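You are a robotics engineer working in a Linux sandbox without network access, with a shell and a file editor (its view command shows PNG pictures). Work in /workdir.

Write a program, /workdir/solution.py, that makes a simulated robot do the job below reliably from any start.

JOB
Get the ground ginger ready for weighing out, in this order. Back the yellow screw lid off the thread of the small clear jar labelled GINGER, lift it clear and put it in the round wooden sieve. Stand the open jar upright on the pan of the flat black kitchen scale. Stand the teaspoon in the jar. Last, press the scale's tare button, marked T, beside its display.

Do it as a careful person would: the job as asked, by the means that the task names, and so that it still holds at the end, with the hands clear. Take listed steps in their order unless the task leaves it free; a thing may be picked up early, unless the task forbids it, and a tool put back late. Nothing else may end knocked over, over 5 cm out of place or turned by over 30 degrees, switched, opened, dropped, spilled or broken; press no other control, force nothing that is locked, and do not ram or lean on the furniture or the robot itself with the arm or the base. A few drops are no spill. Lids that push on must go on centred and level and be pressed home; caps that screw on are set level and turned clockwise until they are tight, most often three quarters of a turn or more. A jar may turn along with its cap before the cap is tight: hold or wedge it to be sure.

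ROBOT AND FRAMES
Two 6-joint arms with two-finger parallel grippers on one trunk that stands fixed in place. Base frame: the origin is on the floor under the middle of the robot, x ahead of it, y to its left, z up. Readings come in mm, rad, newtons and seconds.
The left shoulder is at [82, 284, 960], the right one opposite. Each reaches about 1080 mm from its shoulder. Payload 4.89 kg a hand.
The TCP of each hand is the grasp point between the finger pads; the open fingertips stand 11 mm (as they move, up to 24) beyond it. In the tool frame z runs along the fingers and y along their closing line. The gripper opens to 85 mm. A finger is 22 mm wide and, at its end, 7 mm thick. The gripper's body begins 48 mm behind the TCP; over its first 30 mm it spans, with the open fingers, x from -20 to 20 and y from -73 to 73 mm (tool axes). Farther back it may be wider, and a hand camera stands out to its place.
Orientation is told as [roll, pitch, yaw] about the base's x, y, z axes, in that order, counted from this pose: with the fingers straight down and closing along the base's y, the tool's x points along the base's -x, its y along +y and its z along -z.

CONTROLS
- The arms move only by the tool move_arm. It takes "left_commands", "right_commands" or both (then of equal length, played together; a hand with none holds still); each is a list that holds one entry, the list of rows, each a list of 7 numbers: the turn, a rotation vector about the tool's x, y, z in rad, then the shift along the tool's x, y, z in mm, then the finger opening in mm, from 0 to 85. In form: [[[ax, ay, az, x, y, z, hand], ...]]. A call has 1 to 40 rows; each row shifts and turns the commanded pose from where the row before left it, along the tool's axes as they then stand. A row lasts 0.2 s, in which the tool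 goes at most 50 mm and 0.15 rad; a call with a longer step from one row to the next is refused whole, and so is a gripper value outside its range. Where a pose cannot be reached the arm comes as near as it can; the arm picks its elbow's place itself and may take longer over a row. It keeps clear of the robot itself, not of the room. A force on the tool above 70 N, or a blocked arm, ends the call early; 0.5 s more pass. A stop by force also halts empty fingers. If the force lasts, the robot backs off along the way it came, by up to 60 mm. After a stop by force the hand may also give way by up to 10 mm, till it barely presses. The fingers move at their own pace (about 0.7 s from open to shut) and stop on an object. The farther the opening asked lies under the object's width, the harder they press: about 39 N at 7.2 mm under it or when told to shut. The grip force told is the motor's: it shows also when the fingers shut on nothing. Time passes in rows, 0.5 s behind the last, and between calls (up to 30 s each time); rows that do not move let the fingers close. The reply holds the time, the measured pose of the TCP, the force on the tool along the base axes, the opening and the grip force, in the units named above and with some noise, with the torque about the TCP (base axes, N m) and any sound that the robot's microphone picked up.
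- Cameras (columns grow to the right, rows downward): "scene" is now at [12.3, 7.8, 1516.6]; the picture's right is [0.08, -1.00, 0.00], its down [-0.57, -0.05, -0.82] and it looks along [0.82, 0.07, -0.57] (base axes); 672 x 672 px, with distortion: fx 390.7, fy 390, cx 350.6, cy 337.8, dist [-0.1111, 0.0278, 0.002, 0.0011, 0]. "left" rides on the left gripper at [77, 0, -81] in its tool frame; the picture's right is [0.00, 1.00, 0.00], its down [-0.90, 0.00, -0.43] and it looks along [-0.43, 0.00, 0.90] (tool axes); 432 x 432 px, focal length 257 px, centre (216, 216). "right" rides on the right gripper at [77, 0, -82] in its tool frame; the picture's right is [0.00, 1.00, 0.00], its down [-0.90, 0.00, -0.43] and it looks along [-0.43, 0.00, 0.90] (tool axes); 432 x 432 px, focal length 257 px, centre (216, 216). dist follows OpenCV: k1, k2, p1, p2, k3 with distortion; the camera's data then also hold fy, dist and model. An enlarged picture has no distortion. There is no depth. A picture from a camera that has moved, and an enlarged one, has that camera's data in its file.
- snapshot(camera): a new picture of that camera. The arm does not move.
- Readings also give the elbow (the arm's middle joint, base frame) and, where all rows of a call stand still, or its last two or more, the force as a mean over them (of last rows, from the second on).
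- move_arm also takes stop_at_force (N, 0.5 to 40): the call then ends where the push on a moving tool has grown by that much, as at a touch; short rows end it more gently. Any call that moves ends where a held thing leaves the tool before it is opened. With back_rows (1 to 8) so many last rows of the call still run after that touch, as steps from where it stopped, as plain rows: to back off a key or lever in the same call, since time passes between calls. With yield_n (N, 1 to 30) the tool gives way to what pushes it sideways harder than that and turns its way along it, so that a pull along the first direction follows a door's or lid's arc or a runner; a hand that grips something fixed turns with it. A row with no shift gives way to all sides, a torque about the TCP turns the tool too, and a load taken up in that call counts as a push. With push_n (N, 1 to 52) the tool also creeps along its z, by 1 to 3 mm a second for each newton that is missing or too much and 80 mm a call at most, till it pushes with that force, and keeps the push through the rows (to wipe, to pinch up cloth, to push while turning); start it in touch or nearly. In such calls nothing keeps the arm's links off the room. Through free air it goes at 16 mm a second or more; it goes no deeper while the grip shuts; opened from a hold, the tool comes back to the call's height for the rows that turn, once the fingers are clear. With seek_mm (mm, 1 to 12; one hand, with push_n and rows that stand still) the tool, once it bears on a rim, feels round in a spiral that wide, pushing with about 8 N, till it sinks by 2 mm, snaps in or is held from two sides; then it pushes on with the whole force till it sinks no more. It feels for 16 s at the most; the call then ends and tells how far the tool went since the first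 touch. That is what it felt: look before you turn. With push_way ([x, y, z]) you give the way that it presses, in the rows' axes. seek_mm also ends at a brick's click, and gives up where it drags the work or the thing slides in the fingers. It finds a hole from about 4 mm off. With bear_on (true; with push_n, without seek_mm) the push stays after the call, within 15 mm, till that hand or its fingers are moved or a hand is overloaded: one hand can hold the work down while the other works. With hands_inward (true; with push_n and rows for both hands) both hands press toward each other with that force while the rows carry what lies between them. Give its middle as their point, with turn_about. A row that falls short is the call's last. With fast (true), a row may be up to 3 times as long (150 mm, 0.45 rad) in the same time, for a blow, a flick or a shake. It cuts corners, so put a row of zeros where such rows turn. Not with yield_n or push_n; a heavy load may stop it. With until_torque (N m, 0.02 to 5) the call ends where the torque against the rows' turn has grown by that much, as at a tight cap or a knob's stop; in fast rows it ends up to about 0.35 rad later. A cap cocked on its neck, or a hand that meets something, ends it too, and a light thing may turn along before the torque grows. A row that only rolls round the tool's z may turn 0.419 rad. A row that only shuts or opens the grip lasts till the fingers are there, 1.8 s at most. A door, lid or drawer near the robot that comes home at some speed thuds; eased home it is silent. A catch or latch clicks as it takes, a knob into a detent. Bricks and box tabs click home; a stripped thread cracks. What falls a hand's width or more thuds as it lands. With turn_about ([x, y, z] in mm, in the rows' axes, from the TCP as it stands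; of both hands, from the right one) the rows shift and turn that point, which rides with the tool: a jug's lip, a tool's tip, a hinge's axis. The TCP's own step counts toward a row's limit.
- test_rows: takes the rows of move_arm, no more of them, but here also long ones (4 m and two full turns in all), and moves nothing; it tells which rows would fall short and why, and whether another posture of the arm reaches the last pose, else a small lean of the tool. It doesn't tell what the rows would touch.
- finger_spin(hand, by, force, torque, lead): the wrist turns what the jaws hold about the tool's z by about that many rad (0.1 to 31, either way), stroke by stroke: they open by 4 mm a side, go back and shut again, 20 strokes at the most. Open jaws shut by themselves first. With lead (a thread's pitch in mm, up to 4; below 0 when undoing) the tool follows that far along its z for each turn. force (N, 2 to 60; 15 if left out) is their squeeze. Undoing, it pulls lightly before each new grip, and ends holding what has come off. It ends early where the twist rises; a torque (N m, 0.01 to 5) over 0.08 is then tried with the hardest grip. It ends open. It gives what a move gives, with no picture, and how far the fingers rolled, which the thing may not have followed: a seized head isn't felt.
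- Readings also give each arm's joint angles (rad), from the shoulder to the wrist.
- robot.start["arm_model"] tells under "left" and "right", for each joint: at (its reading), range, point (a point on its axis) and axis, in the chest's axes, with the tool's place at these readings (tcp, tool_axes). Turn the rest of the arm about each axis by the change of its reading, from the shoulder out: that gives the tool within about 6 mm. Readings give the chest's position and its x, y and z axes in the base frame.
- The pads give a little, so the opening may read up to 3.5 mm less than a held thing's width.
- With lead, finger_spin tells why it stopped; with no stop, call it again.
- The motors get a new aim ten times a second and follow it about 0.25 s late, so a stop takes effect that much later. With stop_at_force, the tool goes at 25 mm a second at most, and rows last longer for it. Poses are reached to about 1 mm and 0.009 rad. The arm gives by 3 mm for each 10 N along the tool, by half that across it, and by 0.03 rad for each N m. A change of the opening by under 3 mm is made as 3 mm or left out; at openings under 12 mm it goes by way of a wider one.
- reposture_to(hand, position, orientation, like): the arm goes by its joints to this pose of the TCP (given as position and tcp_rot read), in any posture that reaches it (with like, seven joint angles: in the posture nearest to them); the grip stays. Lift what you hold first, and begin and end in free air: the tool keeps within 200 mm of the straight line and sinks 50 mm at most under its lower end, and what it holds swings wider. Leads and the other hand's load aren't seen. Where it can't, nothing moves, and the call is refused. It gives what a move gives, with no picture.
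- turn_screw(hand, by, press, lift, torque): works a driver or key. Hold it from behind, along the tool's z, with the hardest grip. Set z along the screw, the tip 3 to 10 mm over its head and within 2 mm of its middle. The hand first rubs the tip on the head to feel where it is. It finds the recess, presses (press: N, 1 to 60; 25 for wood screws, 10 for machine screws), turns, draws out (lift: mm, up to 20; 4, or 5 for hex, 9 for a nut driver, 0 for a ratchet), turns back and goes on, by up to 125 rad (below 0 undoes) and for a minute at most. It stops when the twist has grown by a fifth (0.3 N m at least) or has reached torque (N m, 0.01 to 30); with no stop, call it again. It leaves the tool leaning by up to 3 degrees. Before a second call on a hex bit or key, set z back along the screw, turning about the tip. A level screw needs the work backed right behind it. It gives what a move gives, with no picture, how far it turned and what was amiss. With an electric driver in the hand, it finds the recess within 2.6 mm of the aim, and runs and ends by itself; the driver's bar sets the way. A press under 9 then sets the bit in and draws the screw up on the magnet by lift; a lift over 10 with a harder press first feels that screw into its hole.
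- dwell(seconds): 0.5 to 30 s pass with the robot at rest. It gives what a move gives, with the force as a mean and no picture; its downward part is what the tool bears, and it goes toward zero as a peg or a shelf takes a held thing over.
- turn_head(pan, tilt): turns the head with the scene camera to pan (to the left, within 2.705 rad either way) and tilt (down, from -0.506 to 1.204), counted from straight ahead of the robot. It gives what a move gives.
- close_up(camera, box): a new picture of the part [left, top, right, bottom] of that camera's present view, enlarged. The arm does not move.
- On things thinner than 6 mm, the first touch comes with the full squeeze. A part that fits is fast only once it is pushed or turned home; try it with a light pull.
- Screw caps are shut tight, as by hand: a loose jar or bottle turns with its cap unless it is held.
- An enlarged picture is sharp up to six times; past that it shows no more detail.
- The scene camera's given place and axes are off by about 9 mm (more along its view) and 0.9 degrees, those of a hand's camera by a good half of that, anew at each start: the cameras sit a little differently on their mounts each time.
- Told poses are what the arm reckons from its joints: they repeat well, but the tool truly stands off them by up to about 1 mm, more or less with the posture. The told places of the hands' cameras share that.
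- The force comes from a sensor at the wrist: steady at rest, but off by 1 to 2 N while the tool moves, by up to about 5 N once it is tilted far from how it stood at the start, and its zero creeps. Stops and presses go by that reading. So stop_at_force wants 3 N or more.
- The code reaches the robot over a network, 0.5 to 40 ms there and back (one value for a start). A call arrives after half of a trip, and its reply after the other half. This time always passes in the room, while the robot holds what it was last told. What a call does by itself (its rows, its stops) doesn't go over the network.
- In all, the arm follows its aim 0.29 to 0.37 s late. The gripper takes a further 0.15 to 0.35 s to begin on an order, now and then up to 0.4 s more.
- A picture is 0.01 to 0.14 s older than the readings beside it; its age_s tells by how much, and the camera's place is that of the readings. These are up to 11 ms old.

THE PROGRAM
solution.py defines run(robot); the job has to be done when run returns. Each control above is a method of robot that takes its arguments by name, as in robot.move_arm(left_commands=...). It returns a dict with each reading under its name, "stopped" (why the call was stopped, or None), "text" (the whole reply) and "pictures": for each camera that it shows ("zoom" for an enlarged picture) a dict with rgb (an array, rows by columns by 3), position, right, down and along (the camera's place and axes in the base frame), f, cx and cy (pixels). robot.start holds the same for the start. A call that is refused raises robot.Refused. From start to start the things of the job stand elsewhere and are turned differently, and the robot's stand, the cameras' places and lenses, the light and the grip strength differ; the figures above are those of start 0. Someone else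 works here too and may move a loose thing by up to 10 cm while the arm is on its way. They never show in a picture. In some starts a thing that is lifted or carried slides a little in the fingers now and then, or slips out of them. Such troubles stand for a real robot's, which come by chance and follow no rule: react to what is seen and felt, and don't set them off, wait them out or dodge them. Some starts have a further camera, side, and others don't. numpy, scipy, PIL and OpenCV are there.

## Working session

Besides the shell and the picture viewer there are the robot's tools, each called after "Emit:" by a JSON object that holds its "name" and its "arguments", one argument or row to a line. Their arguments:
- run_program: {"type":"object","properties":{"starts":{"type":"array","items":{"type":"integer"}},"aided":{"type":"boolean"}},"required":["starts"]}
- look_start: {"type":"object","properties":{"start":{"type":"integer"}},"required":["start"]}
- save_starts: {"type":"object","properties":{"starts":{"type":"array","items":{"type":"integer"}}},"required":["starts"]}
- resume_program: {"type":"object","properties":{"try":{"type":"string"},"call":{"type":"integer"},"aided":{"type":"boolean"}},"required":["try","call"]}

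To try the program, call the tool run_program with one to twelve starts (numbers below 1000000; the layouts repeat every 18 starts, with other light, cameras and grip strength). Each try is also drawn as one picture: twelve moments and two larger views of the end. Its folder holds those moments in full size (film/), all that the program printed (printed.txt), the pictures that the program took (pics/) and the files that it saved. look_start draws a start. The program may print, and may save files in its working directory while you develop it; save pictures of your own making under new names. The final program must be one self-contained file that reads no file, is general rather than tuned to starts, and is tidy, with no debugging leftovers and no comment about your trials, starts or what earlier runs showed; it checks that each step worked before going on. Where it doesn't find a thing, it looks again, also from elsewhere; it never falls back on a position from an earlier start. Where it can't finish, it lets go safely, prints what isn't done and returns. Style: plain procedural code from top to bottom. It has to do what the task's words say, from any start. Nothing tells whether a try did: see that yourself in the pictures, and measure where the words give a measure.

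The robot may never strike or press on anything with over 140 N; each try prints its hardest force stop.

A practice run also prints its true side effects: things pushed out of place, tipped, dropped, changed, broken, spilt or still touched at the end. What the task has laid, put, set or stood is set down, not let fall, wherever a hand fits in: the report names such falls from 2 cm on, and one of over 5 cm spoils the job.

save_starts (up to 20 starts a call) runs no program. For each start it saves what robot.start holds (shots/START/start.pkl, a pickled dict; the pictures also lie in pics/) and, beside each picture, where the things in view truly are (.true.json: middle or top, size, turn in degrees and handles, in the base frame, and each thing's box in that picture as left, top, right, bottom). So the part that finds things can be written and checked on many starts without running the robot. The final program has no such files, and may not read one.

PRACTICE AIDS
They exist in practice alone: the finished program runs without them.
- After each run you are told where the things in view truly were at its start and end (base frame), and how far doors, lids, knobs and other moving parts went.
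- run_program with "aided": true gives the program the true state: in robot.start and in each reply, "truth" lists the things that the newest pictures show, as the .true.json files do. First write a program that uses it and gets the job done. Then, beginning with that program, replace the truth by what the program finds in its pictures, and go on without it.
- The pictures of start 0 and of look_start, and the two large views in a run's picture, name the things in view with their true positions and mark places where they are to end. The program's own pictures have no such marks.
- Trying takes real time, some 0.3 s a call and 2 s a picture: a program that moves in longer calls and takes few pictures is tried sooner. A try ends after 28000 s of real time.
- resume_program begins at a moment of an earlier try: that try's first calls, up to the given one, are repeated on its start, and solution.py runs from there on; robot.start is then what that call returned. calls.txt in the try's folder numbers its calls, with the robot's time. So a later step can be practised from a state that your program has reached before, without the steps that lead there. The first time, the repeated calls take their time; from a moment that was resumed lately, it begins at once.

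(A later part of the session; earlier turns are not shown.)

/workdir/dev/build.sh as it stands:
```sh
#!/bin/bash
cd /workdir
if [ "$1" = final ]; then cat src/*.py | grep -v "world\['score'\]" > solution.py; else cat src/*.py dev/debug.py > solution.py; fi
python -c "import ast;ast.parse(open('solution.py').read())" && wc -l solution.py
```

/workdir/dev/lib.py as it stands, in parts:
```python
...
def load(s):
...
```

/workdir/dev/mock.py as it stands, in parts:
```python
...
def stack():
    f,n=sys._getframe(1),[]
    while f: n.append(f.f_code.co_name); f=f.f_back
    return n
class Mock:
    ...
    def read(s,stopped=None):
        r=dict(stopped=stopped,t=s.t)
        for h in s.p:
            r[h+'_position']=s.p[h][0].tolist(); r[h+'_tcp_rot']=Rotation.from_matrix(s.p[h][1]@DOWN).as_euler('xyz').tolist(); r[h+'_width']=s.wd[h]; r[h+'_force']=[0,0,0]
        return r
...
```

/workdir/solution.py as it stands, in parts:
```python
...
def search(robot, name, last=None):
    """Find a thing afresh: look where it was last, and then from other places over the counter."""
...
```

```bash
cd /workdir && for s in 100 101 102; do echo == $s; sed -n '/pick_up_spoon/,$p' runs/032_start$s/debug.txt | grep -E "left the tool|thud|emptied|put_back|handle|zero|likeness|lower_spoon|find jar" | cut -c1-140 ; done; for s in 103 104 105; do echo == $s; sed -n '/INJECTED/,$p' runs/032_start$s/debug.txt | cut -c1-140; done
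```

```text
== 100
121  201.8 L send<move<set_down [700.5  67.3 937.8] F [ 0.  -0.1  1.9] w 0.0 stopped in row 7 (left hand): the held thing left the tool; the
122  203.7 R emptied<send<move [ 520.3 -290.9 1200.8] F [-2.6  0.9  2.1] w 85.2 
125  209.5    handle 0.14
140  231.5    choose lower_spoon_into_jar<stand_spoon_in_jar  n 1 last 19 max 19
140  231.5    choose free_route<travel<lower_spoon_into_jar  n 5 last 28 max 28
144  238.4    likeness 0.95
145  238.4 L send<move<lower_spoon_into_jar [ 754.9 -106.8 1104. ] F [0.  0.4 0.2] w 7.6 stopped in row 2 (left hand): the force on the tool
146  241.2 L send<move<lower_spoon_into_jar [ 755.6 -107.8 1151.3] F [0.1 0.5 0.1] w 7.6 
146  242.4    choose free_route<put_back<stand_spoon_in_jar  n 5 last 29 max 29
146  242.4    choose free_route<travel<put_back  n 5 last 29 max 29
148  244.3 R emptied<send<move [ 520.4 -290.9 1200.8] F [-3.   1.2  1.7] w 85.2 
158  264.9    find jar left [ 767.7 -157.5   18. ] 0.60 0.80 true [768.0, -156.0, 968.0] tilt 0 err 1.5
172  287.2    choose free_route<travel<lower_spoon_into_jar  n 2 last 25 max 25
175  292.1    likeness 0.97
176  292.1 L send<move<lower_spoon_into_jar [ 753.3 -144.6 1034.2] F [-0.4  0.4  0.5] w 7.6 
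180  304.9    handle 0.76
180  304.9    likeness -0.09
191  320.1    zero True
== 101
121  201.2    choose free_route<travel<lower_spoon_into_jar  n 2 last 28 max 28
124  207.5    likeness 0.95
125  207.5 L send<move<lower_spoon_into_jar [ 836.9 -143.  1110.4] F [-0.2  0.5  3.2] w 7.2 stopped in row 2 (left hand): the force on the t
126  210.1 L send<move<lower_spoon_into_jar [ 838.1 -142.7 1150. ] F [-0.1  0.8  1.1] w 7.2 
126  211.2    choose free_route<put_back<stand_spoon_in_jar  n 2 last 28 max 28
126  211.2    choose free_route<travel<put_back  n 2 last 28 max 28
129  217.2 L send<move<set_down [781.8  -0.6 960.7] F [-0.2  0.8  0.7] w 0.0 stopped in row 10 (left hand): the held thing left the tool; th
130  219.6 R emptied<send<move [ 520.  -288.9 1201.7] F [ 0.9 -1.2  2.2] w 85.1 
133  225.7    handle 0.08
148  247.9    choose free_route<travel<lower_spoon_into_jar  n 2 last 28 max 28
151  254.1    likeness 0.94
152  254.1 L send<move<lower_spoon_into_jar [ 837.6 -142.8 1090.1] F [-0.6  0.6  1.3] w 7.2 stopped in row 2 (left hand): the force on the t
153  257.6 L send<move<lower_spoon_into_jar [ 836.7 -143.4 1150.6] F [-0.4  0.7  0.8] w 7.2 
153  259.1    choose free_route<put_back<stand_spoon_in_jar  n 2 last 28 max 28
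153  259.1    choose free_route<travel<put_back  n 2 last 28 max 28
163  285.0    find jar left [ 813.4 -153.7   18. ] 0.62 0.84 true [813.0, -154.0, 968.0] tilt 0 err 0.4
177  312.3    choose free_route<travel<lower_spoon_into_jar  n 2 last 28 max 28
180  318.6    likeness 0.98
181  318.6 L send<move<lower_spoon_into_jar [ 799.4 -142.6 1035.7] F [0.  0.6 1.5] w 7.2 
185  331.7    handle 0.98
185  331.7    likeness 0.01
196  347.5    zero False
205  359.6    zero False
214  371.7    zero True
== 102
111  202.6    choose free_route<travel<lower_spoon_into_jar  n 2 last 30 max 30
114  209.4    likeness 0.96
115  209.4 L send<move<lower_spoon_into_jar [ 783.7 -111.7 1081.1] F [ 4.3  1.9 -0.7] w 7.6 stopped in row 3 (left hand): the force on the t
116  213.3 L send<move<lower_spoon_into_jar [ 784.5 -112.5 1150. ] F [ 4.1  2.6 -0.4] w 7.6 
116  214.7    choose free_route<put_back<stand_spoon_in_jar  n 2 last 30 max 30
116  214.7    choose free_route<travel<put_back  n 2 last 30 max 30
126  234.9    find jar left [838.2 -86.3  18. ] 0.44 0.69 true [832.0, -90.0, 968.0] tilt 0 err 7.2
140  256.9    choose free_route<travel<lower_spoon_into_jar  n 2 last 29 max 29
143  263.9    likeness 0.96
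144  263.9 L send<move<lower_spoon_into_jar [ 823.1  -76.4 1034.5] F [ 3.2  2.9 -0.5] w 7.2 
148  277.2    handle 0.68
148  277.2    likeness 0.04
159  292.8    zero True
== 103
 55   96.8 INJECTED failure
 55   96.8    choose free_route<put_back<withdraw  n 11 last 10 max 18
 55   96.8    choose free_route<travel<put_back  n 11 last 10 max 18
 56   96.8 L send<move<travel [ 779.9   98.2 1093. ] F [ 0.   0.8 -0.2] w 67.6 
 57   99.6 L send<move<set_down [ 780.2   98.5 1000.5] F [-0.7  0.9  0.8] w 67.6 stopped in row 27 (left hand): the force on the tool change
 58  105.5 L send<grip<let_go [ 780.2   98.5 1000.4] F [-0.8  0.5 -0.2] w 85.3 
 59  106.8 L send<move<let_go [ 779.9   98.2 1090.1] F [ 0.2  0.8 -0.7] w 85.3 
 59  108.5    choose free_route<travel<rest  n 11 last 13 max 13
 60  108.5 L send<move<travel [ 560.7  381.  1199.8] F [ 0.4 -2.5  0.2] w 85.3 
 61  111.3 R send<move<set_down [779.8  98.8 952.6] F [ 0.3  0.3 -0.3] w 70.5 stopped in row 3 (right hand): the force on the tool changed b
 62  112.5 R send<grip<let_go [779.8  98.8 952.6] F [ 0.1 -0.3 -1.1] w 85.3 
 63  113.8 R send<move<let_go [710.3  48.2 980.1] F [ 0.1  0.9 -2.3] w 85.3 
 64  115.5 R send<move<travel [ 520.4 -289.9 1200.3] F [-0.2  0.8 -1.2] w 85.3 
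== 104
 69  116.6 INJECTED failure
 69  116.6    choose free_route<travel<rest  n 11 last 13 max 13
 69  116.6    choose free_route<put_back<withdraw  n 11 last -5 max -0
 69  116.6    choose free_route<travel<put_back  n 11 last -5 max -0
 70  116.6 R send<move<travel [ 767.2  -17.5 1100.1] F [ 2.   0.5 -4. ] w 67.9 
 71  118.6 R send<move<travel [ 761.3  160.4 1100.1] F [ 1.9 -0.9 -3.7] w 67.9 
 72  120.2 R send<move<travel [ 761.8  160.5 1022.3] F [ 1.5  0.2 -3.4] w 67.9 
 73  121.3 R send<move<set_down [762.6 159.6 952.1] F [ 2.3  0.2 -1.8] w 67.9 stopped in row 20 (right hand): the force on the tool changed 
 74  125.9 R send<grip<let_go [762.6 159.6 952.1] F [ 1.9  0.2 -2.3] w 84.7 
 75  127.1 R send<move<let_go [695.8 105.6 979.8] F [ 2.5 -0.3 -2.1] w 84.7 
 76  128.8 R send<move<travel [ 522.2 -289.8 1202.5] F [ 1.6  0.5 -2.8] w 84.7 
== 105
114  180.0 INJECTED failure
114  180.0    choose free_route<put_back<withdraw  n 2 last 26 max 26
114  180.0    choose free_route<travel<put_back  n 2 last 26 max 26
115  180.0 L send<move<travel [ 601.9  103.9 1053.4] F [-1.2  1.1 -0.8] w 7.6 
116  183.6 L send<move<travel [602.  104.1 995.5] F [-1.4  1.4 -0.5] w 7.6 
117  184.6 L send<move<set_down [602.9 105.  926.5] F [-1.9  1.   0.3] w 7.6 stopped in row 20 (left hand): the force on the tool changed by
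118  189.2 L send<grip<let_go [602.9 105.  926.5] F [-1.8  1.4 -0.3] w 30.0 
119  190.5 L send<move<let_go [ 614.9   69.  1008.1] F [-1.7  1.5 -0.8] w 30.0 
119  192.2    choose free_route<travel<rest  n 11 last 13 max 13
120  192.2 L send<move<travel [ 559.4  379.4 1202.4] F [ 0.   1.3 -1.4] w 30.0 
```

```bash
cd /workdir && dev/build.sh final && awk 'length>120{print FILENAME": "FNR}' solution.py; python -m pyflakes solution.py 2>&1 | head; python - <<'EOF'
import ast,re
s=open('solution.py').read(); t=ast.parse(s)
names=[n.name for n in t.body if isinstance(n,(ast.FunctionDef,ast.ClassDef))]
for n in t.body:
    if isinstance(n,ast.Assign):
        for x in ast.walk(n.targets[0]):
            if isinstance(x,ast.Name): names.append(x.id)
    if isinstance(n,(ast.Import,ast.ImportFrom)): names+= [a.asname or a.name for a in n.names]
print('used once:',[n for n in names if len(re.findall(r'\b'+n+r'\b',s))<2])
print([l for l in s.split('\n') if re.search(r'truth|open\(|pickle|debug|score\'\]|print\(',l)])
EOF
cp solution.py dev/final_b.py
```

```text
1394 solution.py
python3.13: No module named pyflakes
used once: ['run']
["            print(f'The {hand} hand stays where it is: {trouble}.')", '            print(f\'Not done: {", ".join(words for _, words in steps[number:])} ({trouble}).\')', "        print(f'Done: {words}.')"]
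```

Emit:
{"name": "run_program", "arguments": {
  "starts": [2000,2001,2002,2003,2004,2005,2006,2007,2008,2009,2010,2011]
}}

```text
start 2000: the program ran to its end; ended at 196 s after 114 calls; force stops 0; side effects: none; picture: runs/033_start2000/film.png
truly, at the start (base frame, mm): ginger jar middle [821.0, 183.0, 950.0], turned 77.0 degrees; screw lid of the ginger jar middle [821.0, 183.0, 996.0], turned 77.0 degrees; drum sieve middle [997.0, 291.0, 931.0], turned 169.0 degrees; kitchen scale pan top [768.0, -100.0, 918.0], turned -90.0 degrees; teaspoon middle [683.0, 131.0, 907.0], turned 119.0 degrees; kitchen scale tare button middle [664.0, -155.0, 919.0], slid to -0.0 (shut 0.0, open 2.0); sponge middle [650.0, 280.0, 916.0]; batch card middle [650.0, 470.0, 901.0], turned -88.0 degrees
truly, at the end (base frame, mm): ginger jar middle [768.0, -100.0, 968.0], turned 61.0 degrees; screw lid of the ginger jar middle [999.0, 292.0, 923.0], turned -29.0 degrees; drum sieve middle [997.0, 291.0, 931.0], turned 169.0 degrees; kitchen scale pan top [768.0, -100.0, 918.0], turned -90.0 degrees; teaspoon middle [777.0, -110.0, 990.0], turned 142.0 degrees; kitchen scale tare button middle [664.0, -155.0, 919.0], slid to -0.0 (shut 0.0, open 2.0); sponge middle [650.0, 280.0, 916.0]; mug middle [680.0, -380.0, 947.0], turned -160.0 degrees; batch card middle [650.0, 470.0, 901.0], turned -88.0 degrees; rubber stamp middle [820.0, 420.0, 939.0], turned -80.0 degrees; ink pad middle [634.0, 660.0, 906.0], turned 0.0 degrees; kitchen scale middle [750.0, -100.0, 909.0], turned -90.0 degrees; desk fan vanes middle [915.0, 613.0, 1165.0], turned to 0.0 degrees (shut 0.0, open 180.0); lid of the ink pad middle [706.0, 660.0, 905.0], turned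 to 180.0 degrees (shut 0.0, open 180.0)
truly, parts that move: kitchen scale tare button slides from 0 (shut) to 2 (open) mm: -0 at the start, -0 to 1.8 on the way, -0 at the end; desk fan vanes turns from 0 (shut) to 180 (open) degrees: 0 at the start, 0 to 0 on the way, 0 at the end; desk fan speed dial turns from 0 (shut) to 120 (open) degrees: 0 at the start, 0 to 0 on the way, 0 at the end; lid of the ink pad turns from 0 (shut) to 180 (open) degrees: 180 at the start, 180 to 180 on the way, 180 at the end; top drawer slides from 0 (shut) to 455 (open) mm: 0 at the start, 0 to 0 on the way, 0 at the end; second drawer slides from 0 (shut) to 455 (open) mm: 0 at the start, 0 to 0 on the way, 0 at the end
Done: find the things.
Done: unscrew the lid.
Done: put the lid in the sieve.
Done: stand the jar on the scale.
Done: stand the spoon in the jar.
Done: press the tare button.

start 2001: the program ran to its end; ended at 304 s after 194 calls; force stops 0; side effects: none; picture: runs/033_start2001/film.png
truly, at the start (base frame, mm): ginger jar middle [765.0, 198.0, 950.0], turned -93.0 degrees; screw lid of the ginger jar middle [765.0, 198.0, 996.0], turned -93.0 degrees; drum sieve middle [988.0, 250.0, 931.0], turned -6.0 degrees; kitchen scale pan top [768.0, -150.0, 918.0], turned -90.0 degrees; teaspoon middle [740.0, 1.0, 907.0], turned 36.0 degrees; phone stand middle [-1510.0, 1580.0, 895.0], turned -174.0 degrees; kitchen scale tare button middle [664.0, -205.0, 919.0], slid to -0.0 (shut 0.0, open 2.0); sponge middle [650.0, 230.0, 916.0]; batch card middle [650.0, 420.0, 901.0], turned -88.0 degrees
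truly, at the end (base frame, mm): ginger jar middle [769.0, -151.0, 968.0], turned -123.0 degrees; screw lid of the ginger jar middle [989.0, 252.0, 923.0], turned 148.0 degrees; drum sieve middle [988.0, 250.0, 931.0], turned -6.0 degrees; kitchen scale pan top [768.0, -150.0, 918.0], turned -90.0 degrees; teaspoon middle [778.0, -155.0, 986.0], turned 148.0 degrees; phone stand middle [-1510.0, 1580.0, 895.0], turned -174.0 degrees; kitchen scale tare button middle [664.0, -205.0, 919.0], slid to -0.0 (shut 0.0, open 2.0); batch card middle [650.0, 420.0, 901.0], turned -88.0 degrees; sponge middle [650.0, 230.0, 916.0]; mug middle [680.0, -430.0, 947.0], turned -160.0 degrees; rubber stamp middle [820.0, 370.0, 939.0], turned -80.0 degrees; ink pad middle [634.0, 610.0, 906.0], turned 0.0 degrees; kitchen scale middle [750.0, -150.0, 909.0], turned -90.0 degrees; desk fan vanes middle [915.0, 563.0, 1165.0], turned to 0.0 degrees (shut 0.0, open 180.0); lid of the ink pad middle [706.0, 610.0, 905.0], turned to 180.0 degrees (shut 0.0, open 180.0)
truly, parts that move: kitchen scale tare button slides from 0 (shut) to 2 (open) mm: -0 at the start, -0 to 1.7 on the way, -0 at the end; desk fan vanes turns from 0 (shut) to 180 (open) degrees: 0 at the start, 0 to 0 on the way, 0 at the end; lid of the ink pad turns from 0 (shut) to 180 (open) degrees: 180 at the start, 180 to 180 on the way, 180 at the end; desk fan speed dial turns from 0 (shut) to 120 (open) degrees: 0 at the start, 0 to 0 on the way, 0 at the end; left cupboard door turns from 0 (shut) to 108 (open) degrees: 0 at the start, 0 to 0 on the way, 0 at the end
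Done: find the things.
Done: unscrew the lid.
Done: put the lid in the sieve.
Done: stand the jar on the scale.
Done: stand the spoon in the jar.
Not done: press the tare button (the display does not show 0 g).

start 2002: the program ran to its end; ended at 236 s after 150 calls; force stops 0; side effects: none; picture: runs/033_start2002/film.png
truly, at the start (base frame, mm): ginger jar middle [843.0, 136.0, 950.0], turned 70.0 degrees; screw lid of the ginger jar middle [843.0, 136.0, 996.0], turned 70.0 degrees; drum sieve middle [930.0, 330.0, 931.0], turned 0.0 degrees; kitchen scale pan top [768.0, -50.0, 918.0], turned -90.0 degrees; teaspoon middle [615.0, 138.0, 907.0], turned 74.0 degrees; kitchen scale tare button middle [664.0, -105.0, 919.0], slid to -0.0 (shut 0.0, open 2.0)
truly, at the end (base frame, mm): ginger jar middle [768.0, -51.0, 968.0], turned 64.0 degrees; screw lid of the ginger jar middle [933.0, 329.0, 923.0], turned -30.0 degrees; drum sieve middle [930.0, 330.0, 931.0], turned 0.0 degrees; kitchen scale pan top [768.0, -50.0, 918.0], turned -90.0 degrees; teaspoon middle [782.0, -54.0, 992.0], turned 165.0 degrees; kitchen scale tare button middle [664.0, -105.0, 919.0], slid to -0.0 (shut 0.0, open 2.0); sponge middle [650.0, 330.0, 916.0]; mug middle [680.0, -330.0, 947.0], turned -160.0 degrees; batch card middle [650.0, 520.0, 901.0], turned -88.0 degrees; rubber stamp middle [820.0, 470.0, 939.0], turned -80.0 degrees; kitchen scale middle [750.0, -50.0, 909.0], turned -90.0 degrees; ink pad middle [634.0, 710.0, 906.0], turned 0.0 degrees
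truly, parts that move: kitchen scale tare button slides from 0 (shut) to 2 (open) mm: -0 at the start, -0 to 1.8 on the way, -0 at the end; kettle lid turns from 0 (shut) to 82 (open) degrees: -0 at the start, -0 to -0 on the way, -0 at the end; desk fan vanes turns from 0 (shut) to 180 (open) degrees: 0 at the start, 0 to 0 on the way, 0 at the end; top drawer slides from 0 (shut) to 455 (open) mm: 0 at the start, 0 to 0 on the way, 0 at the end; left cupboard door turns from 0 (shut) to 108 (open) degrees: 0 at the start, 0 to 0 on the way, 0 at the end
Done: find the things.
Done: unscrew the lid.
Done: put the lid in the sieve.
Done: stand the jar on the scale.
Done: stand the spoon in the jar.
Done: press the tare button.

start 2003: the program ran to its end; ended at 265 s after 166 calls; force stops 0; side effects: none; picture: runs/033_start2003/film.png
truly, at the start (base frame, mm): ginger jar middle [832.0, 81.0, 950.0], turned -123.0 degrees; screw lid of the ginger jar middle [832.0, 81.0, 996.0], turned -123.0 degrees; drum sieve middle [930.0, 230.0, 931.0], turned 0.0 degrees; kitchen scale pan top [768.0, -150.0, 918.0], turned -90.0 degrees; teaspoon middle [617.0, 27.0, 907.0], turned 121.0 degrees; phone stand middle [-1518.0, 1534.0, 895.0], turned -173.0 degrees; kitchen scale tare button middle [664.0, -205.0, 919.0], slid to -0.0 (shut 0.0, open 2.0); sponge middle [650.0, 230.0, 916.0]; kitchen scale middle [750.0, -150.0, 909.0], turned -90.0 degrees
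truly, at the end (base frame, mm): ginger jar middle [770.0, -151.0, 968.0], turned -136.0 degrees; screw lid of the ginger jar middle [931.0, 229.0, 923.0], turned 130.0 degrees; drum sieve middle [930.0, 230.0, 931.0], turned 0.0 degrees; kitchen scale pan top [768.0, -150.0, 918.0], turned -90.0 degrees; teaspoon middle [779.0, -158.0, 988.0], turned 149.0 degrees; phone stand middle [-1518.0, 1534.0, 895.0], turned -173.0 degrees; kitchen scale tare button middle [664.0, -205.0, 919.0], slid to -0.0 (shut 0.0, open 2.0); batch card middle [650.0, 420.0, 901.0], turned -88.0 degrees; sponge middle [650.0, 230.0, 916.0]; mug middle [680.0, -430.0, 947.0], turned -160.0 degrees; rubber stamp middle [820.0, 370.0, 939.0], turned -80.0 degrees; ink pad middle [634.0, 610.0, 906.0], turned 0.0 degrees; kitchen scale middle [750.0, -150.0, 909.0], turned -90.0 degrees; desk fan vanes middle [915.0, 563.0, 1165.0], turned to 0.0 degrees (shut 0.0, open 180.0); lid of the ink pad middle [706.0, 610.0, 905.0], turned to 180.0 degrees (shut 0.0, open 180.0)
truly, parts that move: kitchen scale tare button slides from 0 (shut) to 2 (open) mm: -0 at the start, -0 to 1.8 on the way, -0 at the end; desk fan vanes turns from 0 (shut) to 180 (open) degrees: 0 at the start, 0 to 0 on the way, 0 at the end; lid of the ink pad turns from 0 (shut) to 180 (open) degrees: 180 at the start, 180 to 180 on the way, 180 at the end; desk fan speed dial turns from 0 (shut) to 120 (open) degrees: 0 at the start, 0 to 0 on the way, 0 at the end; left cupboard door turns from 0 (shut) to 108 (open) degrees: 0 at the start, 0 to 0 on the way, 0 at the end
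Done: find the things.
Done: unscrew the lid.
Done: put the lid in the sieve.
Done: stand the jar on the scale.
Done: stand the spoon in the jar.
Done: press the tare button.

start 2004: the program ran to its end; ended at 215 s after 122 calls; force stops 0; side effects: none; picture: runs/033_start2004/film.png
truly, at the start (base frame, mm): ginger jar middle [659.0, 49.0, 950.0], turned 14.0 degrees; screw lid of the ginger jar middle [659.0, 49.0, 996.0], turned 14.0 degrees; drum sieve middle [873.0, 268.0, 931.0], turned -96.0 degrees; kitchen scale pan top [768.0, -100.0, 918.0], turned -90.0 degrees; teaspoon middle [640.0, 120.0, 907.0], turned 0.0 degrees; phone stand middle [-1337.0, 1820.0, 895.0], turned 155.0 degrees; kitchen scale tare button middle [664.0, -155.0, 919.0], slid to -0.0 (shut 0.0, open 2.0); kitchen scale middle [750.0, -100.0, 909.0], turned -90.0 degrees; mug middle [680.0, -380.0, 947.0], turned -160.0 degrees
truly, at the end (base frame, mm): ginger jar middle [770.0, -101.0, 968.0], turned -1.0 degrees; screw lid of the ginger jar middle [876.0, 268.0, 923.0], turned -104.0 degrees; drum sieve middle [873.0, 268.0, 931.0], turned -96.0 degrees; kitchen scale pan top [768.0, -100.0, 918.0], turned -90.0 degrees; teaspoon middle [780.0, -109.0, 992.0], turned 144.0 degrees; phone stand middle [-1337.0, 1820.0, 895.0], turned 155.0 degrees; kitchen scale tare button middle [664.0, -155.0, 919.0], slid to -0.0 (shut 0.0, open 2.0); sponge middle [650.0, 280.0, 916.0]; mug middle [680.0, -380.0, 947.0], turned -160.0 degrees; batch card middle [650.0, 470.0, 901.0], turned -88.0 degrees; rubber stamp middle [820.0, 420.0, 939.0], turned -80.0 degrees; ink pad middle [634.0, 660.0, 906.0], turned 0.0 degrees; kitchen scale middle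 [750.0, -100.0, 909.0], turned -90.0 degrees; desk fan vanes middle [915.0, 613.0, 1165.0], turned to 0.0 degrees (shut 0.0, open 180.0); lid of the ink pad middle [706.0, 660.0, 905.0], turned to 180.0 degrees (shut 0.0, open 180.0)
truly, parts that move: kitchen scale tare button slides from 0 (shut) to 2 (open) mm: -0 at the start, -0 to 2 on the way, -0 at the end; desk fan vanes turns from 0 (shut) to 180 (open) degrees: 0 at the start, 0 to 0 on the way, 0 at the end; lid of the ink pad turns from 0 (shut) to 180 (open) degrees: 180 at the start, 180 to 180 on the way, 180 at the end; desk fan speed dial turns from 0 (shut) to 120 (open) degrees: 0 at the start, 0 to 0 on the way, 0 at the end
Done: find the things.
Done: unscrew the lid.
Done: put the lid in the sieve.
Done: stand the jar on the scale.
Done: stand the spoon in the jar.
Done: press the tare button.

start 2005: the program ran to its end; ended at 278 s after 154 calls; force stops 0; side effects: none; picture: runs/033_start2005/film.png
truly, at the start (base frame, mm): ginger jar middle [819.0, 314.0, 950.0], turned 15.0 degrees; screw lid of the ginger jar middle [819.0, 314.0, 996.0], turned 15.0 degrees; drum sieve middle [980.0, 330.0, 931.0], turned 0.0 degrees; kitchen scale pan top [818.0, -50.0, 918.0], turned -90.0 degrees; teaspoon middle [858.0, 101.0, 907.0], turned 175.0 degrees; phone stand middle [-1492.0, 1845.0, 895.0], turned -151.0 degrees; kitchen scale tare button middle [714.0, -105.0, 919.0], slid to -0.0 (shut 0.0, open 2.0); sponge middle [700.0, 330.0, 916.0]; kitchen scale middle [800.0, -50.0, 909.0], turned -90.0 degrees; mug middle [730.0, -330.0, 947.0], turned -160.0 degrees
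truly, at the end (base frame, mm): ginger jar middle [818.0, -50.0, 968.0], turned -1.0 degrees; screw lid of the ginger jar middle [978.0, 332.0, 923.0], turned -148.0 degrees; drum sieve middle [980.0, 330.0, 931.0], turned 0.0 degrees; kitchen scale pan top [818.0, -50.0, 918.0], turned -90.0 degrees; teaspoon middle [830.0, -45.0, 987.0], turned -163.0 degrees; phone stand middle [-1492.0, 1845.0, 895.0], turned -151.0 degrees; kitchen scale tare button middle [714.0, -105.0, 919.0], slid to -0.0 (shut 0.0, open 2.0); sponge middle [700.0, 330.0, 916.0]; mug middle [730.0, -330.0, 947.0], turned -160.0 degrees; batch card middle [700.0, 520.0, 901.0], turned -88.0 degrees; rubber stamp middle [870.0, 470.0, 939.0], turned -80.0 degrees
truly, parts that move: kitchen scale tare button slides from 0 (shut) to 2 (open) mm: -0 at the start, -0 to 1.6 on the way, -0 at the end; desk fan vanes turns from 0 (shut) to 180 (open) degrees: 0 at the start, 0 to 0 on the way, 0 at the end; desk fan speed dial turns from 0 (shut) to 120 (open) degrees: 0 at the start, 0 to 0 on the way, 0 at the end; top drawer slides from 0 (shut) to 455 (open) mm: 0 at the start, 0 to 0 on the way, 0 at the end
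Done: find the things.
Done: unscrew the lid.
Done: put the lid in the sieve.
Done: stand the jar on the scale.
Done: stand the spoon in the jar.
Done: press the tare button.

start 2006: the program ran to its end; ended at 241 s after 139 calls; force stops 0; side effects: none; picture: runs/033_start2006/film.png
truly, at the start (base frame, mm): ginger jar middle [850.0, 324.0, 950.0], turned 172.0 degrees; screw lid of the ginger jar middle [850.0, 324.0, 996.0], turned 172.0 degrees; drum sieve middle [1026.0, 302.0, 931.0], turned 5.0 degrees; kitchen scale pan top [768.0, -100.0, 918.0], turned -90.0 degrees; teaspoon middle [768.0, 91.0, 907.0], turned -86.0 degrees; kitchen scale tare button middle [664.0, -155.0, 919.0], slid to -0.0 (shut 0.0, open 2.0); sponge middle [650.0, 280.0, 916.0]; batch card middle [650.0, 470.0, 901.0], turned -88.0 degrees
truly, at the end (base frame, mm): ginger jar middle [769.0, -101.0, 968.0], turned 133.0 degrees; screw lid of the ginger jar middle [1028.0, 301.0, 923.0], turned 39.0 degrees; drum sieve middle [1026.0, 302.0, 931.0], turned 5.0 degrees; kitchen scale pan top [768.0, -100.0, 918.0], turned -90.0 degrees; teaspoon middle [776.0, -109.0, 986.0], turned 142.0 degrees; kitchen scale tare button middle [664.0, -155.0, 919.0], slid to -0.0 (shut 0.0, open 2.0); sponge middle [650.0, 280.0, 916.0]; mug middle [680.0, -380.0, 947.0], turned -160.0 degrees; batch card middle [650.0, 470.0, 901.0], turned -88.0 degrees; rubber stamp middle [820.0, 420.0, 939.0], turned -80.0 degrees; ink pad middle [634.0, 660.0, 906.0], turned 0.0 degrees; kitchen scale middle [750.0, -100.0, 909.0], turned -90.0 degrees; desk fan vanes middle [915.0, 613.0, 1165.0], turned to 0.0 degrees (shut 0.0, open 180.0); lid of the ink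 pad middle [706.0, 660.0, 905.0], turned to 180.0 degrees (shut 0.0, open 180.0)
truly, parts that move: kitchen scale tare button slides from 0 (shut) to 2 (open) mm: -0 at the start, -0 to 1.7 on the way, -0 at the end; desk fan vanes turns from 0 (shut) to 180 (open) degrees: 0 at the start, 0 to 0 on the way, 0 at the end; desk fan speed dial turns from 0 (shut) to 120 (open) degrees: 0 at the start, 0 to 0 on the way, 0 at the end; top drawer slides from 0 (shut) to 455 (open) mm: 0 at the start, 0 to 0 on the way, 0 at the end; second drawer slides from 0 (shut) to 455 (open) mm: 0 at the start, 0 to 0 on the way, 0 at the end; lid of the ink pad turns from 0 (shut) to 180 (open) degrees: 180 at the start, 180 to 180 on the way, 180 at the end; left cupboard door turns from 0 (shut) to 108 (open) degrees: 0 at the start, 0 to 0 on the way, 0 at the end
Done: find the things.
Done: unscrew the lid.
Done: put the lid in the sieve.
Done: stand the jar on the scale.
Done: stand the spoon in the jar.
Done: press the tare button.

start 2007: the program ran to its end; ended at 197 s after 114 calls; force stops 0; side effects: none; picture: runs/033_start2007/film.png
truly, at the start (base frame, mm): ginger jar middle [823.0, 118.0, 950.0], turned -132.0 degrees; screw lid of the ginger jar middle [823.0, 118.0, 996.0], turned -132.0 degrees; drum sieve middle [930.0, 280.0, 931.0], turned 0.0 degrees; kitchen scale pan top [768.0, -100.0, 918.0], turned -90.0 degrees; teaspoon middle [648.0, 85.0, 907.0], turned 4.0 degrees; phone stand middle [-1379.0, 1818.0, 895.0], turned 100.0 degrees; kitchen scale tare button middle [664.0, -155.0, 919.0], slid to -0.0 (shut 0.0, open 2.0)
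truly, at the end (base frame, mm): ginger jar middle [768.0, -101.0, 968.0], turned -142.0 degrees; screw lid of the ginger jar middle [930.0, 280.0, 923.0], turned 124.0 degrees; drum sieve middle [930.0, 280.0, 931.0], turned 0.0 degrees; kitchen scale pan top [768.0, -100.0, 918.0], turned -90.0 degrees; teaspoon middle [777.0, -106.0, 987.0], turned 139.0 degrees; phone stand middle [-1379.0, 1818.0, 895.0], turned 100.0 degrees; kitchen scale tare button middle [664.0, -155.0, 919.0], slid to -0.0 (shut 0.0, open 2.0); sponge middle [650.0, 280.0, 916.0]; mug middle [680.0, -380.0, 947.0], turned -160.0 degrees; batch card middle [650.0, 470.0, 901.0], turned -88.0 degrees; rubber stamp middle [820.0, 420.0, 939.0], turned -80.0 degrees; ink pad middle [634.0, 660.0, 906.0], turned 0.0 degrees; kitchen scale middle [750.0, -100.0, 909.0], turned -90.0 degrees; desk fan vanes middle [915.0, 613.0, 1165.0], turned to 0.0 degrees (shut 0.0, open 180.0); lid of the ink pad middle [706.0, 660.0, 905.0], turned to 180.0 degrees (shut 0.0, open 180.0)
truly, parts that move: kitchen scale tare button slides from 0 (shut) to 2 (open) mm: -0 at the start, -0 to 1.6 on the way, -0 at the end; desk fan vanes turns from 0 (shut) to 180 (open) degrees: 0 at the start, 0 to 0 on the way, 0 at the end; lid of the ink pad turns from 0 (shut) to 180 (open) degrees: 180 at the start, 180 to 180 on the way, 180 at the end; desk fan speed dial turns from 0 (shut) to 120 (open) degrees: 0 at the start, 0 to 0 on the way, 0 at the end; left cupboard door turns from 0 (shut) to 108 (open) degrees: 0 at the start, 0 to 0 on the way, 0 at the end
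Done: find the things.
Done: unscrew the lid.
Done: put the lid in the sieve.
Done: stand the jar on the scale.
Done: stand the spoon in the jar.
Done: press the tare button.

start 2008: the program ran to its end; ended at 250 s after 143 calls; force stops 0; side effects: none; picture: runs/033_start2008/film.png
truly, at the start (base frame, mm): ginger jar middle [838.0, 72.0, 950.0], turned -69.0 degrees; screw lid of the ginger jar middle [838.0, 72.0, 996.0], turned -69.0 degrees; drum sieve middle [930.0, 230.0, 931.0], turned 0.0 degrees; kitchen scale pan top [768.0, -150.0, 918.0], turned -90.0 degrees; teaspoon middle [672.0, 78.0, 907.0], turned 139.0 degrees; kitchen scale tare button middle [664.0, -205.0, 919.0], slid to -0.0 (shut 0.0, open 2.0); mug middle [680.0, -430.0, 947.0], turned -160.0 degrees; kitchen scale middle [750.0, -150.0, 909.0], turned -90.0 degrees
truly, at the end (base frame, mm): ginger jar middle [768.0, -151.0, 968.0], turned -85.0 degrees; screw lid of the ginger jar middle [930.0, 233.0, 923.0], turned -179.0 degrees; drum sieve middle [930.0, 230.0, 931.0], turned 0.0 degrees; kitchen scale pan top [768.0, -150.0, 918.0], turned -90.0 degrees; teaspoon middle [779.0, -161.0, 992.0], turned 128.0 degrees; kitchen scale tare button middle [664.0, -205.0, 919.0], slid to -0.0 (shut 0.0, open 2.0); batch card middle [650.0, 420.0, 901.0], turned -88.0 degrees; sponge middle [650.0, 230.0, 916.0]; mug middle [680.0, -430.0, 947.0], turned -160.0 degrees; rubber stamp middle [820.0, 370.0, 939.0], turned -80.0 degrees; ink pad middle [634.0, 610.0, 906.0], turned 0.0 degrees; kitchen scale middle [750.0, -150.0, 909.0], turned -90.0 degrees; desk fan vanes middle [915.0, 563.0, 1165.0], turned to 0.0 degrees (shut 0.0, open 180.0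); lid of the ink pad middle [706.0, 610.0, 905.0], turned to 180.0 degrees (shut 0.0, open 180.0)
truly, parts that move: kitchen scale tare button slides from 0 (shut) to 2 (open) mm: -0 at the start, -0 to 2 on the way, -0 at the end; desk fan vanes turns from 0 (shut) to 180 (open) degrees: 0 at the start, 0 to 0 on the way, 0 at the end; lid of the ink pad turns from 0 (shut) to 180 (open) degrees: 180 at the start, 180 to 180 on the way, 180 at the end; desk fan speed dial turns from 0 (shut) to 120 (open) degrees: 0 at the start, 0 to 0 on the way, 0 at the end; top drawer slides from 0 (shut) to 455 (open) mm: 0 at the start, 0 to 0 on the way, 0 at the end; second drawer slides from 0 (shut) to 455 (open) mm: 0 at the start, 0 to 0 on the way, 0 at the end
Done: find the things.
Done: unscrew the lid.
Done: put the lid in the sieve.
Done: stand the jar on the scale.
Done: stand the spoon in the jar.
Done: press the tare button.

start 2009: the program ran to its end; ended at 207 s after 113 calls; force stops 0; side effects: none; picture: runs/033_start2009/film.png
truly, at the start (base frame, mm): ginger jar middle [681.0, 94.0, 950.0], turned -156.0 degrees; screw lid of the ginger jar middle [681.0, 94.0, 996.0], turned -156.0 degrees; drum sieve middle [980.0, 230.0, 931.0], turned 0.0 degrees; kitchen scale pan top [818.0, -150.0, 918.0], turned -90.0 degrees; teaspoon middle [803.0, -2.0, 907.0], turned -2.0 degrees; phone stand middle [-1371.0, 1587.0, 895.0], turned -106.0 degrees; kitchen scale tare button middle [714.0, -205.0, 919.0], slid to -0.0 (shut 0.0, open 2.0)
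truly, at the end (base frame, mm): ginger jar middle [819.0, -153.0, 968.0], turned -177.0 degrees; screw lid of the ginger jar middle [981.0, 230.0, 923.0], turned 93.0 degrees; drum sieve middle [980.0, 230.0, 931.0], turned 0.0 degrees; kitchen scale pan top [818.0, -150.0, 918.0], turned -90.0 degrees; teaspoon middle [831.0, -160.0, 992.0], turned 145.0 degrees; phone stand middle [-1371.0, 1587.0, 895.0], turned -106.0 degrees; kitchen scale tare button middle [714.0, -205.0, 919.0], slid to -0.0 (shut 0.0, open 2.0); batch card middle [700.0, 420.0, 901.0], turned -88.0 degrees; sponge middle [700.0, 230.0, 916.0]; mug middle [730.0, -430.0, 947.0], turned -160.0 degrees; ink pad middle [684.0, 610.0, 906.0], turned 0.0 degrees; rubber stamp middle [870.0, 370.0, 939.0], turned -80.0 degrees; lid of the ink pad middle [756.0, 610.0, 905.0], turned to 180.0 degrees (shut 0.0, open 180.0); kitchen scale middle [800.0, -150.0, 909.0], turned -90.0 degrees; desk fan vanes middle [965.0, 563.0, 1165.0], turned to 0.0 degrees (shut 0.0, open 180.0)
truly, parts that move: kitchen scale tare button slides from 0 (shut) to 2 (open) mm: -0 at the start, -0 to 1.6 on the way, -0 at the end; desk fan vanes turns from 0 (shut) to 180 (open) degrees: 0 at the start, 0 to 0 on the way, 0 at the end; lid of the ink pad turns from 0 (shut) to 180 (open) degrees: 180 at the start, 180 to 180 on the way, 180 at the end; desk fan speed dial turns from 0 (shut) to 120 (open) degrees: 0 at the start, 0 to 0 on the way, 0 at the end; top drawer slides from 0 (shut) to 455 (open) mm: 0 at the start, 0 to 0 on the way, 0 at the end
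Done: find the things.
Done: unscrew the lid.
Done: put the lid in the sieve.
Done: stand the jar on the scale.
Done: stand the spoon in the jar.
Done: press the tare button.

start 2010: the program ran to its end; ended at 301 s after 183 calls; force stops 0; side effects: none; picture: runs/033_start2010/film.png
truly, at the start (base frame, mm): ginger jar middle [870.0, 86.0, 950.0], turned 180.0 degrees; screw lid of the ginger jar middle [870.0, 86.0, 996.0], turned 180.0 degrees; drum sieve middle [1030.0, 278.0, 931.0], turned 169.0 degrees; kitchen scale pan top [818.0, -100.0, 918.0], turned -90.0 degrees; teaspoon middle [721.0, 163.0, 907.0], turned 16.0 degrees; phone stand middle [-1441.0, 1659.0, 895.0], turned 108.0 degrees; kitchen scale tare button middle [714.0, -155.0, 919.0], slid to -0.0 (shut 0.0, open 2.0)
truly, at the end (base frame, mm): ginger jar middle [817.0, -100.0, 968.0], turned 166.0 degrees; screw lid of the ginger jar middle [1031.0, 279.0, 923.0], turned 28.0 degrees; drum sieve middle [1030.0, 278.0, 931.0], turned 169.0 degrees; kitchen scale pan top [818.0, -100.0, 918.0], turned -90.0 degrees; teaspoon middle [822.0, -106.0, 987.0], turned 131.0 degrees; phone stand middle [-1441.0, 1659.0, 895.0], turned 108.0 degrees; kitchen scale tare button middle [714.0, -155.0, 919.0], slid to -0.0 (shut 0.0, open 2.0); sponge middle [700.0, 280.0, 916.0]; batch card middle [700.0, 470.0, 901.0], turned -88.0 degrees; mug middle [730.0, -380.0, 947.0], turned -160.0 degrees; rubber stamp middle [870.0, 420.0, 939.0], turned -80.0 degrees; ink pad middle [684.0, 660.0, 906.0], turned 0.0 degrees; kitchen scale middle [800.0, -100.0, 909.0], turned -90.0 degrees
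truly, parts that move: kitchen scale tare button slides from 0 (shut) to 2 (open) mm: -0 at the start, -0 to 1.7 on the way, -0 at the end; desk fan vanes turns from 0 (shut) to 180 (open) degrees: 0 at the start, 0 to 0 on the way, 0 at the end; desk fan speed dial turns from 0 (shut) to 120 (open) degrees: 0 at the start, 0 to 0 on the way, 0 at the end; lid of the ink pad turns from 0 (shut) to 180 (open) degrees: 180 at the start, 180 to 180 on the way, 180 at the end; top drawer slides from 0 (shut) to 455 (open) mm: 0 at the start, 0 to 0 on the way, 0 at the end; second drawer slides from 0 (shut) to 455 (open) mm: 0 at the start, 0 to 0 on the way, 0 at the end
Done: find the things.
Done: unscrew the lid.
Done: put the lid in the sieve.
Done: stand the jar on the scale.
Done: stand the spoon in the jar.
Done: press the tare button.

start 2011: the program ran to its end; ended at 198 s after 113 calls; force stops 0; side effects: none; picture: runs/033_start2011/film.png
truly, at the start (base frame, mm): ginger jar middle [780.0, 99.0, 950.0], turned 134.0 degrees; screw lid of the ginger jar middle [780.0, 99.0, 996.0], turned 134.0 degrees; drum sieve middle [956.0, 356.0, 931.0], turned 1.0 degrees; kitchen scale pan top [768.0, -50.0, 918.0], turned -90.0 degrees; teaspoon middle [751.0, 301.0, 907.0], turned -67.0 degrees; phone stand middle [-1458.0, 1720.0, 895.0], turned 138.0 degrees; kitchen scale tare button middle [664.0, -105.0, 919.0], slid to -0.0 (shut 0.0, open 2.0); sponge middle [650.0, 330.0, 916.0]; batch card middle [650.0, 520.0, 901.0], turned -88.0 degrees
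truly, at the end (base frame, mm): ginger jar middle [770.0, -50.0, 968.0], turned 126.0 degrees; screw lid of the ginger jar middle [960.0, 355.0, 923.0], turned 30.0 degrees; drum sieve middle [956.0, 356.0, 931.0], turned 1.0 degrees; kitchen scale pan top [768.0, -50.0, 918.0], turned -90.0 degrees; teaspoon middle [773.0, -63.0, 988.0], turned 97.0 degrees; phone stand middle [-1458.0, 1720.0, 895.0], turned 138.0 degrees; kitchen scale tare button middle [664.0, -105.0, 919.0], slid to -0.0 (shut 0.0, open 2.0); sponge middle [650.0, 330.0, 916.0]; mug middle [680.0, -330.0, 947.0], turned -160.0 degrees; batch card middle [650.0, 520.0, 901.0], turned -88.0 degrees; rubber stamp middle [820.0, 470.0, 939.0], turned -80.0 degrees; kitchen scale middle [750.0, -50.0, 909.0], turned -90.0 degrees
truly, parts that move: kitchen scale tare button slides from 0 (shut) to 2 (open) mm: -0 at the start, -0 to 1.6 on the way, -0 at the end; kettle lid turns from 0 (shut) to 82 (open) degrees: -0 at the start, -0 to -0 on the way, -0 at the end; desk fan vanes turns from 0 (shut) to 180 (open) degrees: 0 at the start, 0 to 0 on the way, 0 at the end; desk fan speed dial turns from 0 (shut) to 120 (open) degrees: 0 at the start, 0 to 0 on the way, 0 at the end; lid of the ink pad turns from 0 (shut) to 180 (open) degrees: 180 at the start, 180 to 180 on the way, 180 at the end; second drawer slides from 0 (shut) to 455 (open) mm: 0 at the start, 0 to 0 on the way, 0 at the end; left cupboard door turns from 0 (shut) to 108 (open) degrees: 0 at the start, 0 to 0 on the way, 0 at the end
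Done: find the things.
Done: unscrew the lid.
Done: put the lid in the sieve.
Done: stand the jar on the scale.
Done: stand the spoon in the jar.
Done: press the tare button.
```

```bash
cd /workdir && cmp solution.py dev/final_b.py && ls runs/033_start2001/pics | grep right.png | tail -24 | tr '\n' ' '; tail -30 runs/033_start2001/calls.txt | cut -c1-160; cat runs/033_start2001/pics/$(ls runs/033_start2001/pics | grep right.json | tail -1)
```

```text
086_right.png 102_right.png 119_right.png 125_right.png 129_right.png 138_right.png 139_right.png 148_right.png 149_right.png 158_right.png 159_right.png 168_right.png 169_right.png 178_right.png 179_right.png 187_right.png 188_right.png 197_right.png 198_right.png 207_right.png 208_right.png 217_right.png 218_right.png 226_right.png 165 266.9 s dwell
166 266.9 s snapshot
167 267.0 s snapshot
168 269.3 s move_arm
169 270.3 s move_arm
170 272.3 s dwell
171 273.6 s move_arm
172 274.7 s move_arm
173 276.5 s move_arm
174 278.6 s dwell
175 278.6 s snapshot
176 278.7 s snapshot
177 281.0 s move_arm
178 282.1 s move_arm
179 284.1 s dwell
180 285.4 s move_arm
181 286.4 s move_arm
182 288.3 s move_arm
183 290.3 s dwell
184 290.3 s snapshot
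185 290.4 s snapshot
186 292.5 s move_arm
187 293.5 s move_arm
188 295.6 s dwell
189 296.9 s move_arm
190 297.9 s move_arm
191 299.7 s move_arm
192 301.7 s dwell
193 301.8 s snapshot
194 303.6 s move_arm
{"position": [615.3, -222.0, 1147.2], "right": [0.3397, -0.9405, -0.0025], "down": [-0.9271, -0.3345, -0.1689], "along": [0.1579, 0.0597, -0.9856], "f": 256.7, "cx": 216.0, "cy": 216.0, "age_s": 0.037}
```

View /workdir/runs/033_start2001/film.png

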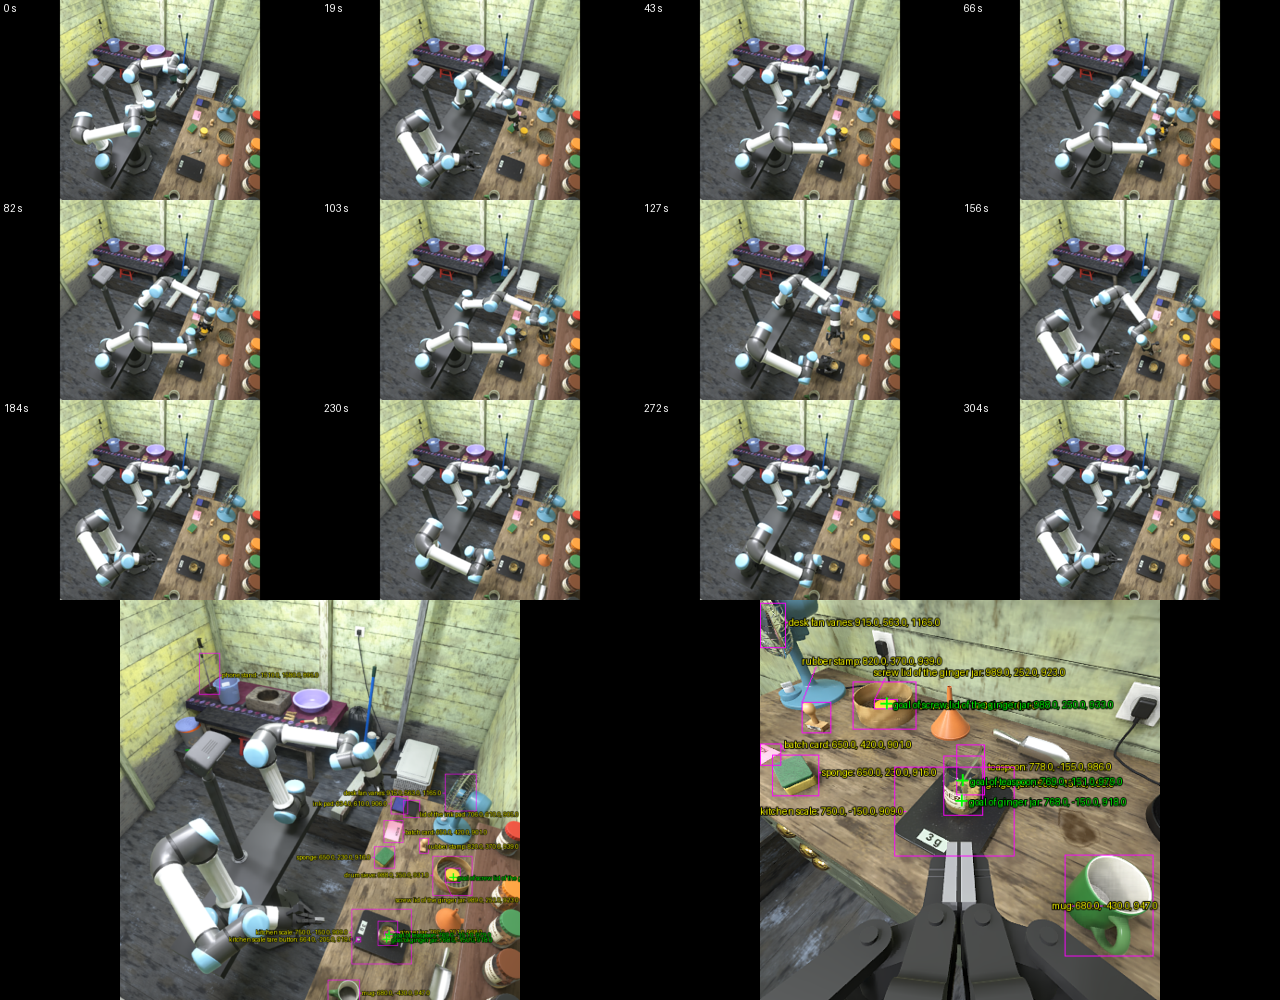

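```bash
cd /workdir && cat > dev/disp2.py <<'EOF'
import sys,glob,json,cv2,numpy as np
# display strips from a final run: python dev/disp2.py RUN start...
run=sys.argv[1]; rows=[]
for s in sys.argv[2:]:
    T=json.load(open(glob.glob(f'/workdir/shots/{int(s)%18}/pics/*scene.true.json')[0])); T=T if isinstance(T,list) else T.get('things',T)
    b=[t for t in T if 'tare' in t['name']][0]['centre']; c=np.array([b[0],b[1]+55,918.])
    g=np.stack(np.meshgrid(np.arange(18,-18,-.5),np.arange(32,-32,-.5),indexing='ij'),-1); P=c+np.dstack([g,0*g[...,0]])
    row=[]
    for f in sorted(glob.glob(f'/workdir/runs/{run}_start{s}/pics/*_right.json')):
        j=json.load(open(f))
        if j['along'][2]>-0.9 or j['position'][2]>1180 or int(f.split('/')[-1][:3])<100: continue
        q=(P-j['position'])@np.array([j['right'],j['down'],j['along']]).T; px=(q[...,:2]/q[...,2:]*j['f']+215.5).astype(np.float32)
        p=cv2.remap(cv2.imread(f[:-4]+'png'),px,None,cv2.INTER_CUBIC); cv2.putText(p,s+':'+f.split('/')[-1][:3],(0,9),0,0.33,(0,0,255),1); row.append(p)
    row=(row[:1]+row[1::2])[:11]; row+=[row[0]*0]*(11-len(row)); rows.append(np.hstack(row))
cv2.imwrite('/workdir/dev/t.png',np.vstack(rows))
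EOF
python dev/disp2.py 033 $(seq 2000 2011)
```

```text
(no output)
```

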